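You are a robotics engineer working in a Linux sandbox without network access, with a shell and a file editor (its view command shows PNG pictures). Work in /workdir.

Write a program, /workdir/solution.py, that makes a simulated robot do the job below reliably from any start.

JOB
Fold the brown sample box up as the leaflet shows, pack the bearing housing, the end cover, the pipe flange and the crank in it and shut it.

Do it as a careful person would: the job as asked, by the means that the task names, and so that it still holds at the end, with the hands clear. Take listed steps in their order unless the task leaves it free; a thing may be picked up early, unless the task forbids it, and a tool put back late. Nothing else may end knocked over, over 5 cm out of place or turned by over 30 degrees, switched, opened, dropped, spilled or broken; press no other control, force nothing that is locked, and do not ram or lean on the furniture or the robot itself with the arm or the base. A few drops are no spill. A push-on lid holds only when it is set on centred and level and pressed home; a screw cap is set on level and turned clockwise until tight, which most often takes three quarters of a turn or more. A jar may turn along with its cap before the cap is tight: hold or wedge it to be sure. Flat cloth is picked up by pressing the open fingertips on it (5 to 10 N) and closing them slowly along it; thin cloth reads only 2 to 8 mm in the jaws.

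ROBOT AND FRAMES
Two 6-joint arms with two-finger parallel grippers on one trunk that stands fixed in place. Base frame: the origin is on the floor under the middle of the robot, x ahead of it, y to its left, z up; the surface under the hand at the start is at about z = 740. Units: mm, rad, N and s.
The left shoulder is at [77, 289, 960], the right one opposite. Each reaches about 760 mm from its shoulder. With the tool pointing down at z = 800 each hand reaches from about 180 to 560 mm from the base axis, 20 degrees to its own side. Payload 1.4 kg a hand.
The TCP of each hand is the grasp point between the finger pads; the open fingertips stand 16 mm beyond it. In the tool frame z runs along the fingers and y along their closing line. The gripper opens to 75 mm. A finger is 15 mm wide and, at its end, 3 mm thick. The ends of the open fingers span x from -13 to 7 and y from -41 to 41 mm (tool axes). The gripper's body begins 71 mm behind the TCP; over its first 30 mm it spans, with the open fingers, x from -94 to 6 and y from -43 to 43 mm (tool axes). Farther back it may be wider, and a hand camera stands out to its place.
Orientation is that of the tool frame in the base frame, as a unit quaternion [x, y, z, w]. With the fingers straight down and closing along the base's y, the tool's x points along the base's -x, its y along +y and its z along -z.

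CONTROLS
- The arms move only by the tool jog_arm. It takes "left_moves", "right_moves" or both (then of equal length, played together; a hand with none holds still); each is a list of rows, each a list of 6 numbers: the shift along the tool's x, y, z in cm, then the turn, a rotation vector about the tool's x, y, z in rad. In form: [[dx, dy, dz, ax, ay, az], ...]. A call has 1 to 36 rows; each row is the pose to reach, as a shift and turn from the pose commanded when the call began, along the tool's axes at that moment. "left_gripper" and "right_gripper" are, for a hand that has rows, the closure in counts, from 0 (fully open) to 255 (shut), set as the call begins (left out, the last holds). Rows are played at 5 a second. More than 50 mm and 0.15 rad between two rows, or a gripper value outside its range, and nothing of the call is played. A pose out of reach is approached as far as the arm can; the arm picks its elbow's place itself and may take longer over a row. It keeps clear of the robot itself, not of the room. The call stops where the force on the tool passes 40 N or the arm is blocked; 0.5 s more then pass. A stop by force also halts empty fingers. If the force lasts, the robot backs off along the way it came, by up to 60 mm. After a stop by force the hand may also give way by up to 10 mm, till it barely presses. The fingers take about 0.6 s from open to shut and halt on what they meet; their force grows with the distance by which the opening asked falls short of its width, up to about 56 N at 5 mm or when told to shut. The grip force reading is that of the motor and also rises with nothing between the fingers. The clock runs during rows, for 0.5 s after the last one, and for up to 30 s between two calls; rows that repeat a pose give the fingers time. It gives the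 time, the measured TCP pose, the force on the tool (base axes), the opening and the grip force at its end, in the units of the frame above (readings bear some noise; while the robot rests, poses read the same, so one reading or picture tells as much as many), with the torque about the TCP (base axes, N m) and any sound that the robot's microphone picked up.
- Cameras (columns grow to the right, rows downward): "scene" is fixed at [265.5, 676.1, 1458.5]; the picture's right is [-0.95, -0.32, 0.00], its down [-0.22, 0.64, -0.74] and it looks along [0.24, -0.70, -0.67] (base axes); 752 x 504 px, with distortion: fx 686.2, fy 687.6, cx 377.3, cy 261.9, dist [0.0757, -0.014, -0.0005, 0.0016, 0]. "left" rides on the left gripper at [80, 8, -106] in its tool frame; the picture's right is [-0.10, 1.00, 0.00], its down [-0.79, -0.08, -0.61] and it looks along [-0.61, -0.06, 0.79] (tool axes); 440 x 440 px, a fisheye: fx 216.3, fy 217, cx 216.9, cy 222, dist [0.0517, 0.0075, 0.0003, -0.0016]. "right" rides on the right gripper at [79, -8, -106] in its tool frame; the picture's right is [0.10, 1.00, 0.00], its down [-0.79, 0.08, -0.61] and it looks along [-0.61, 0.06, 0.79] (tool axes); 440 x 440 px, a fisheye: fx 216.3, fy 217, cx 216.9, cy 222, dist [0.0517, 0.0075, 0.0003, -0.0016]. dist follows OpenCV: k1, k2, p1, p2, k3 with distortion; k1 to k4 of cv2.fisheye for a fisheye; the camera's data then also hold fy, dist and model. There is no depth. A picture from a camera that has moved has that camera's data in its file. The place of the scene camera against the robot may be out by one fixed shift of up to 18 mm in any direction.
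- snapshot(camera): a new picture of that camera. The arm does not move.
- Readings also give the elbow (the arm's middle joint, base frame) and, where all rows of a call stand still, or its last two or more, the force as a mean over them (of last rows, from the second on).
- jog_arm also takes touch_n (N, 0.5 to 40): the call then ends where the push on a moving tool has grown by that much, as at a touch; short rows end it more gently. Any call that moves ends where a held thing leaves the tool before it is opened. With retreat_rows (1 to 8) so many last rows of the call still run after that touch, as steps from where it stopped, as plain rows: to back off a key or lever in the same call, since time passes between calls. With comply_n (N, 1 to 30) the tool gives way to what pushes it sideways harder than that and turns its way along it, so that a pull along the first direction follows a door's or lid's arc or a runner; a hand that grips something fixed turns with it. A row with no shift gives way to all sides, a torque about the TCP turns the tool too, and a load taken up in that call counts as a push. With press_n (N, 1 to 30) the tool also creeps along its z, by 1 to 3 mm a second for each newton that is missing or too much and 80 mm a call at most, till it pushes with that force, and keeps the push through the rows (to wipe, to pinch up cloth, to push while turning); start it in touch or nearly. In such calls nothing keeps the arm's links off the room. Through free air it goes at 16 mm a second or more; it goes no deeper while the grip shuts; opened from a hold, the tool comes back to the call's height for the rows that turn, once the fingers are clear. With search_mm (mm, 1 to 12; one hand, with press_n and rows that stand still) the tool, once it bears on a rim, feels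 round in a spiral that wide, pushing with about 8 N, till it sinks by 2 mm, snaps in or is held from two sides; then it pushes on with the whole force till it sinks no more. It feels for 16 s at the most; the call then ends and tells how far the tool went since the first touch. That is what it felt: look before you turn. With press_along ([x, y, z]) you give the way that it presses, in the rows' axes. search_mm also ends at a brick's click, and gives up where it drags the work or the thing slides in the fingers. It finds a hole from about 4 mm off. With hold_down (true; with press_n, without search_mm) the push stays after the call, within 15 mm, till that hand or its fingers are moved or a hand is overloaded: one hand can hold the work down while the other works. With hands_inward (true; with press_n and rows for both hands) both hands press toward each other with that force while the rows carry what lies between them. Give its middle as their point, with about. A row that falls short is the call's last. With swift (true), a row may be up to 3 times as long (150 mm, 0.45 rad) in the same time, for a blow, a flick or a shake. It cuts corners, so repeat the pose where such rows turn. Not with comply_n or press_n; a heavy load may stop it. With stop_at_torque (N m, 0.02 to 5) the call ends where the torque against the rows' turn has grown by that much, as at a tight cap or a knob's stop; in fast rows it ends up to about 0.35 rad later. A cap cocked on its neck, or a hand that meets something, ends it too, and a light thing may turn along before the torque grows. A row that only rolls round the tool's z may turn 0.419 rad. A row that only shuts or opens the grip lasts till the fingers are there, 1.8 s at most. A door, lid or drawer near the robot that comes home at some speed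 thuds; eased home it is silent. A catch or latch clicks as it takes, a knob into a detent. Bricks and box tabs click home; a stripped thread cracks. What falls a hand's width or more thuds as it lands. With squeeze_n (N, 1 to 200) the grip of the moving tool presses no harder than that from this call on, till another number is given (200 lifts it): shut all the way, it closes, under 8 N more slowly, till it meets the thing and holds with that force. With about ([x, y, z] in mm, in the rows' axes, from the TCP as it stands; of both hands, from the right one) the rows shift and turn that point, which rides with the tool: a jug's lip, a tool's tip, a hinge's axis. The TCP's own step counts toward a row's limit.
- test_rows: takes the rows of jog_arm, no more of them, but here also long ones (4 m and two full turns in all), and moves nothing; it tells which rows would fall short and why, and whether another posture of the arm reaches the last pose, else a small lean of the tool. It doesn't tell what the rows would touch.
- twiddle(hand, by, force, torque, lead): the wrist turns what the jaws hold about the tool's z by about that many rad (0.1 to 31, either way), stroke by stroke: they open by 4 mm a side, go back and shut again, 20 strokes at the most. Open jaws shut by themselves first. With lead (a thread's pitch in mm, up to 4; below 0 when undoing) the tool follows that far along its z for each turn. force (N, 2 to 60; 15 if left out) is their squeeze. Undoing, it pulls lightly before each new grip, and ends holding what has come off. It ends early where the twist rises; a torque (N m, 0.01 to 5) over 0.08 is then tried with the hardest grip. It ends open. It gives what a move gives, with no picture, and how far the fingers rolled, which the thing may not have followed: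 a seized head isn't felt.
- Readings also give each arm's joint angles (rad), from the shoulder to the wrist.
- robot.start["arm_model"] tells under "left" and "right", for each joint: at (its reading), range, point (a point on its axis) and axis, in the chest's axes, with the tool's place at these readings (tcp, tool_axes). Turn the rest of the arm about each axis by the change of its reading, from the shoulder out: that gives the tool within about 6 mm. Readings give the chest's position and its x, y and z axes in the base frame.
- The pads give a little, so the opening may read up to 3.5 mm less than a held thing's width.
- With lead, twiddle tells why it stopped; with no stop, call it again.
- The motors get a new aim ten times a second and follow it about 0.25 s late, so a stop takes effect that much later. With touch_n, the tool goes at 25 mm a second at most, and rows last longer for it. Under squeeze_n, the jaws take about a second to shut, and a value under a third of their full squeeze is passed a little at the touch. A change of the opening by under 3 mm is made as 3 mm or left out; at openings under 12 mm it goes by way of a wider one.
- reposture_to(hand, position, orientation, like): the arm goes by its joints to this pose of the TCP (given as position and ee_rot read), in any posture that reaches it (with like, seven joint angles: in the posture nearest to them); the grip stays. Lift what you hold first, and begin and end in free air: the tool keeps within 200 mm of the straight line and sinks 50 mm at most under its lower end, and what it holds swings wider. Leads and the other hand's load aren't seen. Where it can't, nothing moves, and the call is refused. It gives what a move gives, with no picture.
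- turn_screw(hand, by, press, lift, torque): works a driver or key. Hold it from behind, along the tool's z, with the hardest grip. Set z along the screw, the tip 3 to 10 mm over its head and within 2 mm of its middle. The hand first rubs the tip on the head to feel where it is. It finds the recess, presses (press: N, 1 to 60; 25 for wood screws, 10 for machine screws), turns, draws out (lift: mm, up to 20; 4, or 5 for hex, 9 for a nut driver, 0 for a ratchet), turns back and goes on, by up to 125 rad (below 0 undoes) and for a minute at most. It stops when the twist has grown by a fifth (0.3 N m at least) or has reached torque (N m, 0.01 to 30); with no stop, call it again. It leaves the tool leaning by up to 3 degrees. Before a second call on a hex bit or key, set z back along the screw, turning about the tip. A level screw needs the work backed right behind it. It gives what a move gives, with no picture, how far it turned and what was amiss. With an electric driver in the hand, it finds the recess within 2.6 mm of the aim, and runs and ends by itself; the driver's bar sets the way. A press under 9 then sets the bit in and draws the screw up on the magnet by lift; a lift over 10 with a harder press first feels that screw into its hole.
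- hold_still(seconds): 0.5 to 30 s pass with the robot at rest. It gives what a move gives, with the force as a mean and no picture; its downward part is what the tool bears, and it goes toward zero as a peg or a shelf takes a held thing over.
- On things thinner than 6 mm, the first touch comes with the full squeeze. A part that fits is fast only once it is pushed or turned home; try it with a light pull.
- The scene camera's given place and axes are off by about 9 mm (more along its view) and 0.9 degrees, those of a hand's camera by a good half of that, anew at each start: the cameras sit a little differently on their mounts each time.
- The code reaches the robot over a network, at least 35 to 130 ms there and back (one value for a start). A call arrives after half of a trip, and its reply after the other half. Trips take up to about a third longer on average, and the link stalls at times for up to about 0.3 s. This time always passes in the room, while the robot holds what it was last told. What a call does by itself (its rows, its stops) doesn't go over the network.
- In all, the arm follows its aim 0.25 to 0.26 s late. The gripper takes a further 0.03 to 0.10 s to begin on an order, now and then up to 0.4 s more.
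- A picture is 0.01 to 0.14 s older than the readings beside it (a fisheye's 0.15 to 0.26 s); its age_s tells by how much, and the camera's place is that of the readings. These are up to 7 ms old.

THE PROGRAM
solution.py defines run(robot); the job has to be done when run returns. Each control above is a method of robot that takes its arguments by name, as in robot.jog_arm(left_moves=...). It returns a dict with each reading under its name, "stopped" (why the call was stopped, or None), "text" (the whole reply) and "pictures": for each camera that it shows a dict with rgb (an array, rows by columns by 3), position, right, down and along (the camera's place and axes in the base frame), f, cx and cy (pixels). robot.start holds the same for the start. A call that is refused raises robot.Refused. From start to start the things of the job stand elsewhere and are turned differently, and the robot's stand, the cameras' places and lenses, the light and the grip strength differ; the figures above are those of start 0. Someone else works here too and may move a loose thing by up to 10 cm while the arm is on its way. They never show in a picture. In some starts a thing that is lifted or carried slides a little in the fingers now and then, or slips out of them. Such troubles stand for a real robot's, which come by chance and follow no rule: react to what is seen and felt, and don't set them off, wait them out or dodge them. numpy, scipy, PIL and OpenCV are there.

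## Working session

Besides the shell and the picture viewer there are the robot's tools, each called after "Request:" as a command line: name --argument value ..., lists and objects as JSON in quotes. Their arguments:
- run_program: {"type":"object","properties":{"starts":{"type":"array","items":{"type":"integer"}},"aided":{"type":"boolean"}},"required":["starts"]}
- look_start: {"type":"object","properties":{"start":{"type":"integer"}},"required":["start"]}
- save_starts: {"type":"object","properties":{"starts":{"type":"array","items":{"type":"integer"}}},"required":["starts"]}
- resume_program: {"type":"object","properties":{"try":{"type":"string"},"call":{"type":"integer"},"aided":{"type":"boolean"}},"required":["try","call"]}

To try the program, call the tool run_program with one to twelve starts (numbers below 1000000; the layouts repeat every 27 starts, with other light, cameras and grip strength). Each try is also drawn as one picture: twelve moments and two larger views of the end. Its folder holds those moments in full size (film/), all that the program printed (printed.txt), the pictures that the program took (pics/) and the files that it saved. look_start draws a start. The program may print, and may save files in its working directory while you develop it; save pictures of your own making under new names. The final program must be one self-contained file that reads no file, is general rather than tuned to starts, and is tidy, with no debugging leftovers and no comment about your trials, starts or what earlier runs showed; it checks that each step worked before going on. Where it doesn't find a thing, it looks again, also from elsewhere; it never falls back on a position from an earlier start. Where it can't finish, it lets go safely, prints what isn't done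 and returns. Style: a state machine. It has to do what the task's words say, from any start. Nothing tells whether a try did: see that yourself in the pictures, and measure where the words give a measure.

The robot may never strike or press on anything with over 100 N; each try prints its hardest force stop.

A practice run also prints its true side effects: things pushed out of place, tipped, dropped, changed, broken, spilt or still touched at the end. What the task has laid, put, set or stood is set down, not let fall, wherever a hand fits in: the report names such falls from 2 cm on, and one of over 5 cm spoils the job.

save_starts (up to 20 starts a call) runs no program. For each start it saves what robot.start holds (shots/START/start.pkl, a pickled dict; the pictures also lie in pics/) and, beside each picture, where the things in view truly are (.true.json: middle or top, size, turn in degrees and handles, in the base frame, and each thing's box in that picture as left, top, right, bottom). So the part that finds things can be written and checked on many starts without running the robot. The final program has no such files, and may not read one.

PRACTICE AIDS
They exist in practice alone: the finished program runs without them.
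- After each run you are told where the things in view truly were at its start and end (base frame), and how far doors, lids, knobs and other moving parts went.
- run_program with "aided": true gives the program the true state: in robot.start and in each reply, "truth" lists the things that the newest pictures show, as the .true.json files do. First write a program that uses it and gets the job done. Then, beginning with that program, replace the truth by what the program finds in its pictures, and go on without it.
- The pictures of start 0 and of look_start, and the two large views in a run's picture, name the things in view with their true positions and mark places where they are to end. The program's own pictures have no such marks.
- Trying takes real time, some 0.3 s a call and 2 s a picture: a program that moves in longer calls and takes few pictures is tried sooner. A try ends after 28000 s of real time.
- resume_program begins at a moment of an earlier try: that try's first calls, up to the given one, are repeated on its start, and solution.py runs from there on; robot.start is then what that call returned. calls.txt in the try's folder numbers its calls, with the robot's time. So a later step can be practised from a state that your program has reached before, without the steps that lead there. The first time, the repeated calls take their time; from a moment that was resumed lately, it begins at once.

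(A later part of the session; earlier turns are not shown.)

```bash
cd /workdir && cat src/g_eyes.py && cat src/b_box.py
```

```text
# ---------------------------------------------------------------- looking

WOBBLE = (1.5, 0.3)                                 # what a calibrated camera may still be off (mm, degrees)
UNCALIBRATED = (15.0, 5.0)
# Where the left hand looks over the table from: its fingertips (x, y, height) and its camera's heading.
OUTLOOKS = ((330, 170, 170, 170), (330, 340, 170, 180), (440, 250, 150, 120), (260, 240, 170, 205),
            (440, 300, 150, 230))


class Eyes:
    """Takes the hands' cameras to where they see a thing, and tells what they saw."""

    def __init__(self, rig):
        self.rig = rig
        self.sightings, self.touches, self.latest, self.limit = [], [], [], None

    def snap(self, *hands):
        """A view from each of these hands, once the arms have come to rest."""
        self.rig.call("hold_still", seconds=0.8)
        return [View(self.rig.call("snapshot", camera=hand.name)["pictures"][hand.name], hand) for hand in hands]

    def views(self, stances):
        """Pictures from these poses, or from as near below them as the arms get."""
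        targets = {}
        for hand, stance in stances.items():
            q = hand.above(shifted(stance, (0, 0, -50)), apply(stance, TIP)[2] - TABLE)
            if q is None:
                raise Trouble(f"the {hand.name} hand can't look from {stance[:3, 3].round()}")
            targets[hand] = hand.true_pose(q)
        self.rig.travel(targets, grip=dict.fromkeys(targets, 0), squeeze_n=200)
        return self.snap(*targets)

    def outlook(self, index):
        return self.views({hand: hand.stance(*OUTLOOKS[index]) for hand in self.rig.hands.values()})

    def find_blank(self):
        """Roughly where the flat blank lies, before the arms are calibrated."""
        for index in range(len(OUTLOOKS)):
            views, found = self.outlook(index), []
            for first in (0, 180):
                for view in views:
                    view.settle()
                rough = locate(Box(pose((420, 0, TABLE))), views, range(first, first + 180, 6), 400)
                found.append(align(rough, views, {}, UNCALIBRATED, (20, 14, 9, 6, 4, 3, 3)))
            box, share = max(found, key=lambda entry: entry[1])
            if share > 0.75:
                return box
        raise Trouble("the flat blank isn't to be seen")

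    def calibrate(self, box, tolerance):
        """Learns how far the arms' readings are off, by looking at the blank from many poses."""
        rig, sightings = self.rig, []
        side = float(np.clip(box.point(0, 65)[1], -50, 50))
        for hand in rig.hands.values():
            for stance in CALIBRATION_POSES:
                target = shifted(hand.stance(*stance), (0, side, 0))
                if hand.ease([target]) > 0.05:
                    rig.approach(hand, target, clear_of=hand.stance(0, -90, 0))
                    view, = self.snap(hand)
                    seen, share = align(locate(box, [view], range(-12, 13, 4), 150), [view], {}, UNCALIBRATED,
                                        (20, 14, 9, 6, 4, 3, 3))
                    if share > 0.75:
                        sightings.append((view, inverse(seen.place) @ view.camera))
            if sum(view.hand is hand for view, _ in sightings) < 5:
                raise Trouble(f"the {hand.name} camera got too few clear views of the blank")
        place, misfit = calibrate(sightings, [])
        P('   cal', len(sightings), misfit)
        if misfit > tolerance:
            raise Trouble("the views of the blank disagree")
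        self.sightings, self.limit = sightings, free_depth([view for view, _ in sightings])
        return Box(place)

    def feel(self, box):
        """Learns how far down the fingertips are, by touching the blank with them."""
        rig = self.rig
        spots = [box.point(x, y, CARD) for x in (-70, 0, 70) for y in range(-130, 261, 30)]
        for hand in rig.hands.values():
            spots.sort(key=lambda point: np.hypot(point[0] - 385, point[1] - 80 * hand.sign))
            targets = (touching(spot, pointing_down(160 * hand.sign)) for spot in spots)
            target = next((t for t in targets if hand.ease([t, shifted(t, (0, 0, 40))]) > 0.1), None)
            if target is not None:
                rig.approach(hand, shifted(target, (0, 0, 20)))
                rig.move({hand: [target, hand.pressing(target, vec(0, 0, -7))]}, step=8, rest=2)
                P('   touch', apply(hand.pose, TIP) - apply(target, TIP), hand.push())
                self.touches.append((hand, hand.q.copy()))
                rig.move({hand: shifted(target, (0, 0, 30))})
        calibrate(self.sightings, self.touches)
        P('   after', [apply(h.true_pose(q), TIP) for h, q in self.touches])

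    def look(self, box, hoped, focus):
        """The box as it is now; hoped holds the angles that the last move should have left."""
        for attempt in range(3):
            x, y, _ = box.point(0, focus)
            x, y = np.clip(x, 310, 400) - 30 * attempt, np.clip(y, -130, 130)
            views = self.views({hand: hand.stance(x, hand.sign * y + 175 + 25 * attempt, 170, 172 - 20 * attempt)
                                for hand in self.rig.hands.values()})
            for wide in (False, True):
                seen, share = measure(box, hoped, views, wide)
                if share > 0.55:
                    self.latest = views
                    return seen
        raise Trouble("the box isn't to be made out")

    def saw_metal(self, point):
        """Whether the last look at the box showed something other than card around a point in it."""
        ring = point + np.insert(circle(9), 2, 0, axis=1)
        P('    metal', [round(float(sample(v.valid * (1 - v.card), v.project(ring)).mean()), 2) for v in self.latest])
        return any(sample(view.valid * (1 - view.card), view.project(ring)).mean() > 0.6 for view in self.latest)

    def find_parts(self, wanted):
        """Looks over the table, from more and more places, till it has seen these parts."""
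        found = []
        for index in range(len(OUTLOOKS)):
            for view in self.outlook(index):
                found += spot_parts(view)
            places = {part: place for part, place in identify(found, 0.65).items() if part in wanted}
            if len(places) == len(wanted):
                break
        return places

    def close_look(self, hand, part, place):
        """Where a part is, seen from just above where it was thought to be; None if it isn't near there."""
        outward = unit((place[:3, 3] - hand.chain.shoulder) * (1, 1, 0))
        stances = [touching(place[:3, 3] - back * outward + (0, 0, 90), pointing_down(heading(-outward)) @ rot_y(-lean))
                   for back, lean in ((-25, 0), (10, 12), (30, 18), (60, 30), (100, 35), (150, 35))]
        stances += [touching(place[:3, 3] + (beyond, 0, 90), pointing_down(facing * hand.sign))
                    for beyond in (0, 40, 80, 120) for facing in (180, 135, 225, 100, 260)]
        stance = next((s for s in stances if hand.ease([s]) > 0.08 and clear_of_leaflet(s, self.limit)), None)
        if stance is None:
            raise Trouble(f"the {part.name} is out of reach")
        self.rig.approach(hand, stance, grip={hand: 0}, squeeze_n=200)
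        found = spot_parts(*self.snap(hand))
        there = [entry for entry in found if gap(entry[2], place)[0] < 25]
        return (identify(there, 0.45) | identify(found, 0.62)).get(part)


# ---------------------------------------------------------------- the box

CARD = 2.8


class Panel:
    """A piece of the flat blank (x to the box's right, y toward its lid) and the crease it turns about."""

    def __init__(self, parent, outline, crease=(0, 0), inward=0, width=0.0, length=0.0):
        self.parent, self.width, self.length = parent, width, length
        self.outline = np.array(outline, float)
        self.hinge = pose((*crease, CARD / 2), rot_z(inward))

    def mirrored(self):
        return Panel(self.parent.replace("left", "right"), self.outline[::-1] * (-1, 1),
                     self.hinge[:2, 3] * (-1, 1), 180 - heading(self.hinge[:, 0]), self.width, self.length)


def symmetric(half):
    return half + [(-x, y) for x, y in half[::-1]]


PANELS = {
    "base": Panel(None, symmetric([(96.5, -76.5), (96.5, 76.5)])),
    "left side": Panel("base", [(-96.5, -73), (-96.5, 73), (-135.3, 73), (-135.3, -73)], (-96.5, 0), 0, 38.8, 146),
    "left front ear": Panel("left side", [(-100, -73.1), (-133.7, -73.1), (-133.7, -104), (-124, -123.4),
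                                          (-100, -123.4)], (-117, -73.1), 90, 50.3, 34),
    "left back ear": Panel("left side", [(-100, 73.1), (-100, 120.3), (-124, 120.3), (-133.6, 100),
                                         (-133.6, 73.1)], (-117, 73.1), -90, 47.2, 34),
    "front wall": Panel("base", symmetric([(97.7, -115.6), (97.7, -76.5)]), (0, -76.5), 90, 39.1, 195),
    "wall top": Panel("front wall", symmetric([(93.5, -122.5), (93.5, -115.6)]), (0, -115.6), 90, 6.9, 187),
    "inner wall": Panel("wall top", symmetric([(36, -159.2), (36, -162.2), (70.5, -162.2), (70.5, -159.2),
                                               (90.7, -159.2), (90.7, -122.5)]), (0, -122.5), 90, 36.7, 181),
    "back wall": Panel("base", symmetric([(97, 76.5), (97, 115.6)]), (0, 76.5), -90, 39.1, 194),
    "lid": Panel("back wall", symmetric([(92.5, 115.6), (92.5, 258.8)]), (0, 115.6), -90, 143.2, 185),
    "left wing": Panel("lid", [(-92.1, 121.5), (-92.1, 252.5), (-123.3, 240.5), (-123.3, 157), (-115, 141),
                               (-107, 130), (-100, 124)], (-92.1, 197), 0, 31.2, 131),
    "flap": Panel("lid", symmetric([(87, 258.8), (76, 291.7)]), (0, 258.8), -90, 32.9, 174),
}
PANELS.update({name.replace("left", "right"): panel.mirrored() for name, panel in PANELS.items() if "left" in name})


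def lineage(name):
    """A panel and those that it hangs on."""
    return [name] + lineage(PANELS[name].parent) if name else []


def crease_moment(angle):
    """What a new crease resists with when it is bent that far, in N mm for each mm of its length."""
    return np.interp(angle, (0, 21, 90, 180), (0, 0.55, 1.0, 1.25))


def springback(peak):
    """Where a crease comes to rest after it was bent that far."""
    return np.interp(peak, (21, 88, 180), (0, 50, 107))


class Box:
    """Where the box lies and how far its creases are folded."""

    def __init__(self, place, angles=None):
        self.place = place
        self.angles = dict.fromkeys(PANELS, 0.0) | (angles or {})

    def bent(self, angles):
        return Box(self.place, self.angles | angles)

    def hinge(self, name):
        """The frame of a crease: x toward the parent panel, y along the crease, z off the inner face."""
        return self.frame(PANELS[name].parent) @ PANELS[name].hinge

    def leaf(self, name):
        """The crease's frame as it turns with its panel, which lies along -x."""
        return self.hinge(name) @ pose(rotation=rot_y(self.angles[name]))

    def frame(self, name):
        """Carries points of the flat blank to where this panel has them now."""
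        return self.place if name == "base" else self.leaf(name) @ inverse(PANELS[name].hinge)

    def point(self, x, y, z=0.0):
        return apply(self.place, (x, y, z))

    def corners(self, name):
        return apply(self.frame(name), np.insert(PANELS[name].outline, 2, CARD, axis=1))

    def extent(self):
        """The greatest x, y and z of any of its corners."""
        return np.vstack([self.corners(name) for name in PANELS]).max(axis=0)

    def edge_height(self, name):
        """How far a panel's free edge has risen."""
        return apply(self.leaf(name), (-PANELS[name].width, 0, 0))[2] - TABLE - CARD / 2

    def glide(self, target, pivot, limit):
        """Places along a slide to the target that turns about a pivot and keeps the box short of x = limit."""
        middle = pose((*pivot, 0))
        places = [blend(self.place @ middle, target @ middle, s) @ inverse(middle) for s in np.linspace(0, 1, 13)]
        excess = [max(Box(place, self.angles).extent()[0] - limit, 0) for place in places]
        return [self.place] + [shifted(place, (-e, 0, 0)) for place, e in zip(places[1:], excess[1:])]
```

```bash
cd /workdir && cat src/h_job.py
```

```text
# ---------------------------------------------------------------- moving the parts

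GRASP_HEIGHT = 19.5                                 # where the pads take a boss
SLOTS = ((44, 32), (44, -26), (-44, -26), (-44, 32))


def clear_of_leaflet(tool, limit):
    """Whether the gripper's body stays short of what stands at the back of the table."""
    return all(x < limit - 10 or abs(y) > 330 for x, y, _ in apply(tool, BODY))


def grasps(part, place, hand):
    """Poses of the tool on a part's boss, the upright ones first."""
    boss = apply(place, part.boss) + (0, 0, GRASP_HEIGHT)
    inward = heading(hand.chain.shoulder - boss)
    for lean, spread in ((0, 90), (15, 45), (-15, 75), (30, 15), (-26, 90), (42, 15), (52, 0), (-35, 90)):
        axes = [pointing_down(inward + a) @ rot_y(-lean) for a in range(-spread, spread + 1, 15)]
        yield [pose(boss - r @ vec(-2, 0, 9), r) for r in axes]


class Packer:
    def __init__(self, rig, eyes):
        self.rig, self.eyes = rig, eyes

    def plan(self, hand, part, place, goals, rise):
        """The easiest (grasp, release, goal) that takes the part to one of these places."""
        for poses in grasps(part, place, hand):
            options = []
            for grasp in poses:
                ease = hand.ease([grasp, shifted(grasp, (0, 0, rise))])
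                if ease > 0.08 and clear_of_leaflet(grasp, self.eyes.limit):
                    for goal in goals:
                        release = goal @ inverse(place) @ grasp
                        askew = abs(wrap(heading(release[:, 0]) - 160 * hand.sign))
                        if askew < 70:
                            least = min(ease, hand.ease([release, shifted(release, (0, 0, rise))]), 0.3)
                            options.append((least - askew / 1000, least, grasp, release, goal))
            best = max(options, key=lambda option: option[0], default=None)
            if best and best[1] > 0.08:
                return best[2:]
        raise Trouble(f"the {hand.name} hand can't move the {part.name}")

    def move(self, hand, part, place, goals, over=0.0):
        """Takes a part by its boss to one of the goals, low over the table and then over a wall that high."""
        rig = self.rig
        grasp, release, goal = self.plan(hand, part, place, goals, max(over, 30) + 8)
        rig.approach(hand, shifted(grasp, (0, 0, 30)), clear_of=release, grip={hand: 62}, squeeze_n=200)
        for _ in range(3):
            rig.move({hand: grasp}, step=12, rest=1, grip={hand: 62}, squeeze_n=200)
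            rig.move({hand: grasp}, grip={hand: 0}, squeeze_n=25, rest=4)
            width = hand.width
            if width < part.diameter + 4:
                break
            rig.move({hand: grasp}, grip={hand: 62}, squeeze_n=200)
            grasp, release = (shifted(t, (0, 0, 4)) for t in (grasp, release))
        P('   grasp', part.name, width)
        if abs(width - part.diameter + 2) > 6:
            raise Trouble(f"the {part.name} isn't in the fingers")
        hand.load = part
        rig.move({hand: shifted(grasp, (0, 0, 34))}, step=15)
        path, height = [], apply(grasp, TIP)[2] - TABLE + 32
        if over:
            gate = shifted(release, (0, 125 * hand.sign, 0))
            rig.travel({hand: shifted(gate, (0, 0, 32))}, height=height)
            path = [shifted(gate, (0, 0, over + 7)), shifted(release, (0, 0, over + 5))]
        else:
            rig.travel({hand: shifted(release, (0, 0, 32))}, height=height)
        rig.move({hand: path + [shifted(release, (0, 0, 8)), shifted(release, (0, 0, -4))]}, step=14, rest=1)
        if hand.width < width - 6:
            raise Trouble(f"the {part.name} has slipped out")
        hand.load = None
        rig.move({hand: hand.aim}, grip={hand: width + 14}, squeeze_n=200)
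        rig.move({hand: shifted(release, (0, 0, 60))}, step=15)
        return goal


# ---------------------------------------------------------------- the job

def station(x, y, yaw):
    return pose((x, y, TABLE), rot_z(yaw))


RAISED = 9.5                                        # how high an edge must stand for a finger to get behind it
EARS = ("left front ear", "left back ear", "right front ear", "right back ear")
BACK_EARS = EARS[1::2]
FOLDING = ("sides", "ears", "front", "flap", "trim", "wings", "back")
EAR_STATIONS = (station(415, 0, -90), station(415, 0, 90), station(404, -105, 0), station(412, -90, 20),
                station(390, -90, -20))


class Job:
    """The state machine. Each state looks, makes one move if its step isn't done, and names the next state."""

    STEPS = {"survey": ("finding the blank", 4), "clear": ("making room", 12), "lay_out": ("laying the blank out", 18),
             "sides": ("raising the sides", 22), "ears": ("tucking the ears in", 24),
             "front": ("rolling the front wall in", 22), "flap": ("creasing the flap", 14),
             "trim": ("setting the flap", 6), "wings": ("creasing the wings", 28),
             "back": ("raising the back wall", 12), "pack": ("packing the parts", 20),
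             "shut": ("shutting the lid", 10)}

    def __init__(self, robot):
        self.rig = Rig(robot)
        self.eyes, self.folder = Eyes(self.rig), Folder(self.rig)
        self.packer = Packer(self.rig, self.eyes)
        self.state, self.passes = "survey", dict.fromkeys(self.STEPS, 0)
        self.places, self.packed, self.tucks = {}, {}, Counter()
        self.seen, self.snags, self.complaint = False, 0, ""

    def run(self):
        while self.state:
            self.passes[self.state] += 1
            if self.passes[self.state] > self.STEPS[self.state][1]:
                left = list(self.STEPS)[list(self.STEPS).index(self.state):]
                print("Not done:", ", ".join(self.STEPS[state][0] for state in left))
                break
            self.step()
        self.attempt(self.withdraw)

    def step(self):
        following = self.attempt(getattr(self, self.state))
        if following is False or self.rig.adrift:
            self.attempt(self.recover)
        if following in (False, self.state):
            self.seen = False
        else:
            self.state = following
        self.snags = self.snags + 1 if following is False else 0
        if self.snags % 3 == 2 and self.state in FOLDING and self.attempt(self.jostle) is False:
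            self.attempt(self.recover)

    def attempt(self, action):
        """What the action returns, or False if it failed: a stop, a refusal, or pictures that made no sense."""
        try:
            return action()
        except Exception as trouble:
            if str(trouble) != self.complaint:
                print(f"{self.state}: {trouble}")
            self.complaint = str(trouble)
            P('  TROUBLE', self.state, trouble, '' if isinstance(trouble, Trouble) else 'Error ' + traceback.format_exc())
            return False

    def recover(self):
        """Sets down or lets go of what the hands hold, and lifts them clear."""
        rig = self.rig
        for hand in rig.hands.values():
            if hand.load and hand.width > 15:
                rig.move({hand: shifted(hand.pose, (0, 0, TABLE + 8 - apply(hand.pose, TIP)[2]))}, step=10)
            hand.load = None
            opening = hand.width + 14 if hand.width > 1 else 0
            rig.move({hand: hand.pose}, grip={hand: opening}, squeeze_n=200)
            q = hand.above(hand.pose, max(rig.headroom, apply(hand.pose, TIP)[2] - TABLE + 30))
            if q is not None:
                rig.move({hand: hand.true_pose(q)}, step=20)
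        if rig.adrift:
            rig.anchor()

    def withdraw(self):
        self.rig.travel({hand: hand.stance(300, 300, 170) for hand in self.rig.hands.values()})

    def look(self, focus=0.0, loose=()):
        """The box, seen anew if anything was done since the last look.

        focus is the y in it to look at; loose names panels that may have been brushed in passing."""
        folder = self.folder
        if not self.seen:
            hoped = {name: folder.box.angles[name] for name in loose} | folder.hoped
            folder.box = self.eyes.look(folder.box, hoped, focus)
            folder.hoped, self.seen = {}, True
            self.rig.headroom = max(100.0, folder.box.extent()[2] - TABLE + 30)
        return folder.box

    def nearer_hand(self, point):
        return self.rig.left if point[1] > self.folder.box.place[1, 3] else self.rig.right

    def bring(self, target, slack, pivot=(0, 0)):
        """Slides the box toward a station; True if it was there already."""
        box, middle = self.folder.box, pose((*pivot, 0))
        distance, angle = gap(box.place @ middle, target @ middle)
        if distance < slack[0] and angle < slack[1]:
            return True
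        slide = self.folder.carry if box.angles["left side"] > 45 else self.folder.drag
        slide(box.glide(target, pivot, max(self.eyes.limit - 18, Box(target, box.angles).extent()[0])))
        return False

    def jostle(self):
        """Slides the box a little, so that a move that keeps failing is tried in another posture."""
        place = self.look().place
        self.bring(shifted(place, (14 * np.sign(380 - place[0, 3]), 0, 0)), (0, 0))
        self.seen = False

    def fold(self, hand, name, pin, stages, **manner):
        """Tips a flat panel up; once its edge stands clear, pins the card (x, y, lean) and sweeps the panel on."""
        folder, box = self.folder, self.folder.box
        if box.edge_height(name) <= RAISED:
            folder.lift(hand, name)
        else:
            other, (x, y, lean) = self.rig.other(hand), pin
            folder.hold(other, pinning(other, box.point(x, y, CARD), -box.hinge(list(stages[-1])[0])[:3, 0], lean))
            folder.sweep(hand, name, stages, **manner)
            folder.let_go(other)

    def survey(self):
        self.rig.anchor()
        self.folder.box = self.eyes.calibrate(self.eyes.find_blank(), tolerance=3 + self.passes["survey"])
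        self.eyes.feel(self.folder.box)
        return "clear"

    def fetch(self, part, goals, over=0.0):
        """Has a close look at a part and moves it; goals gives the places open to a hand."""
        place = self.places.pop(part)
        hand = self.rig.left if place[1, 3] > 0 else self.rig.right
        seen = self.eyes.close_look(hand, part, place)
        if seen is None:
            raise Trouble(f"the {part.name} isn't where it was")
        self.places[part] = seen
        if gap(seen, place)[0] > 30:
            raise Trouble(f"the {part.name} has been moved")
        del self.places[part]
        return self.packer.move(hand, part, seen, goals(hand), over)

    def clear(self):
        """Sets the parts aside that lie where the box will be slid and turned."""
        if len(self.places) < len(PARTS):
            self.places = self.eyes.find_parts(PARTS)
        part = next((p for p in self.places if abs(self.places[p][1, 3]) < 350 or self.places[p][0, 3] > 540), None)
        if part is None:
            return "lay_out"

        def spots(hand):
            def room(spot):
                others = (np.linalg.norm(place[:2, 3] - spot) for place in self.places.values())
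                return min([100, *others]) - spot[0] / 50 - abs(spot[1]) / 50
            best = max((vec(x, y * hand.sign) for x in range(380, 501, 20) for y in range(390, 471, 20)), key=room)
            return [station(*best, yaw) for yaw in range(0, 360, 45)]

        self.places[part] = self.fetch(part, spots)
        return "clear"

    def lay_out(self):
        """Slides the blank to where each hand reaches one of its sides."""
        box, limit = self.look(65), self.eyes.limit
        away = limit > 650 and wrap(heading(box.place[:, 0])) < 10
        target = station(min(375, limit - 320), 0, -90) if away else station(min(425, limit - 190), 0, 90)
        if not self.bring(target, (18, 9), (0, 65)):
            return "lay_out"
        self.eyes.feel(box)
        self.seen = False
        return "sides"

    def sides(self):
        box = self.look()
        for side in SIDES:
            name = side + " side"
            crushed = min(box.angles[side + " front ear"], box.angles[side + " back ear"]) < -20
            if box.angles[name] < 74 or not crushed and self.passes["sides"] < 14:
                hand = self.nearer_hand(box.hinge(name)[:3, 3])
                self.fold(hand, name, (72 if side == "left" else -72, 0, -8), [{name: 138}], crush=True, ease_out=True)
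                if self.folder.hoped[name] > 45:
                    self.folder.hoped = {name: 84, side + " front ear": -42, side + " back ear": -42}
                return "sides"
        return "ears"

    def front_station(self):
        return self.bring(station(380, -105, 0), (18, 6))

    def ears_in(self, ears):
        """Tucks one of these ears in, or slides the box to where that can be done; True if all were in."""
        folder, box = self.folder, self.folder.box
        allowed = 2 if self.state == "ears" else 1
        out = [name for name in ears if box.angles[name] < (
            55 if self.tucks[self.state, name] >= allowed else 78 if name in BACK_EARS else 66)]
        if not out:
            return True
        for name in out:
            plan = folder.plan_ear(box, name)
            if plan:
                folder.tuck_ear(name, *plan)
                self.tucks[self.state, name] += 1
                return False
        for target in sorted(EAR_STATIONS, key=lambda target: gap(box.place, target)[1]):
            there = Box(target, box.angles)
            if there.extent()[0] < self.eyes.limit and folder.plan_ear(there, out[0]):
                if not self.bring(target, (5, 2)):
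                    return False
        raise Trouble(f"the {out[0]} is out of reach")

    def ears(self):
        self.look(0, EARS)
        return "front" if self.ears_in(EARS) and self.front_station() else "ears"

    def front(self):
        box, rig, folder = self.look(-40), self.rig, self.folder
        if not self.front_station():
            return "front"
        wall, top, inner = (box.angles[name] for name in FRONT)
        if wall > 80 and (rig.clicks or top + inner > 160):
            folder.box = box.bent(LOCKED)
            for force in (20, 26, 32):
                if not rig.clicks:
                    folder.press_tabs(rig.right, force)
                    self.seen = False
            return "flap"
        if wall < 30:
            if box.edge_height("inner wall") > RAISED and wall < 20:
                folder.seat_ears(rig.right)
            stages = [dict(zip(FRONT, angles)) for angles in ((45, 10, 28), (88, 10, 32))]
            self.fold(rig.right, "inner wall", (0, 50, -20), stages, lean=(-30, -24))
        else:
            folder.hold(rig.left, pinning(rig.left, box.point(0, 50, CARD), -box.place[:3, 1], -20), 26)
            (folder.curl if top + inner < 50 else folder.roll_in)(rig.right)
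            folder.let_go(rig.left)
        return "front"

    def flap(self):
        if self.look(200).angles["flap"] > 92:
            return "trim"
        if self.front_station():
            self.fold(self.rig.left, "flap", (0, 138, -8), [{"flap": 138}], crush=True)
        return "flap"

    def trim(self):
        """Leaves the flap just past square; one that is square would land on top of the front wall."""
        angle = self.look(200).angles["flap"]
        if 98.5 < angle < 102.5 or angle > 95 and self.passes["trim"] > 3:
            return "wings"
        self.folder.trim(self.rig.left, "flap", 98.5)
        return "trim"

    def lid_station(self, slack):
        place = station(min(350, self.eyes.limit - 285), 5, 85) @ pose((0, -187, 0))
        return self.bring(place, slack, (0, 187))

    def wings(self):
        box = self.look(170, BACK_EARS)
        if not self.lid_station((15, 6)):
            return "wings"
        for hand, name in ((self.rig.left, "right wing"), (self.rig.right, "left wing")):
            if box.angles[name] < 46:
                self.fold(hand, name, (-68 * hand.sign, 190, -8), [{name: 105 if box.angles[name] < 35 else 115}])
                return "wings"
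        return "back"

    def back(self):
        box = self.look(130)
        if box.angles["back wall"] > 23:
            return "pack"
        if (self.passes["back"] > 5 or self.ears_in(BACK_EARS)) and self.lid_station((22, 9)):
            self.folder.raise_lid(self.rig.left, "right wing")
        return "back"

    def pack(self):
        box = self.look(30)
        for part, place in list(self.packed.items()):
            if not self.eyes.saw_metal(apply(box.place @ place, part.boss + (0, 0, BOSS))):
                del self.packed[part]
        if not self.bring(station(412, 0, 90), (14, 5)):
            return "pack"
        loose = [part for part in PARTS if part not in self.packed]
        if not loose:
            return "shut"
        if any(part not in self.places for part in loose):
            self.places = self.eyes.find_parts(loose)
        if not self.places:
            raise Trouble(f"the {loose[0].name} isn't to be seen")
        part = min(self.places, key=PARTS.index)
        within = inverse(box.place) @ self.places[part]
        free = [slot for slot in SLOTS if all(np.linalg.norm(p[:2, 3] - slot) > 30 for p in self.packed.values())]

        def spots(hand):
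            slot = max(free, key=lambda slot: slot[0] * hand.sign)
            turns = range(0, 360, 30 if part.period == 120 else min(part.period, 180))
            return [box.place @ pose((*slot, CARD), rot_z(yaw)) for yaw in turns]

        if any(np.linalg.norm(within[:2, 3] - slot) < 9 for slot in free):
            del self.places[part]
        else:
            inside = np.all(np.abs(within[:2, 3]) < (96, 76))
            within = inverse(box.place) @ self.fetch(part, spots, over=0 if inside else 41)
        self.packed[part] = within
        return "pack"

    def shut(self):
        box = self.look(30)
        slope = box.angles["back wall"] + box.angles["lid"]
        if slope > 176:
            return None
        if slope < 148:
            self.folder.lower_lid()
        else:
            self.folder.press_lid(self.rig.left)
        return "shut"


def run(robot):
    Job(robot).run()
```

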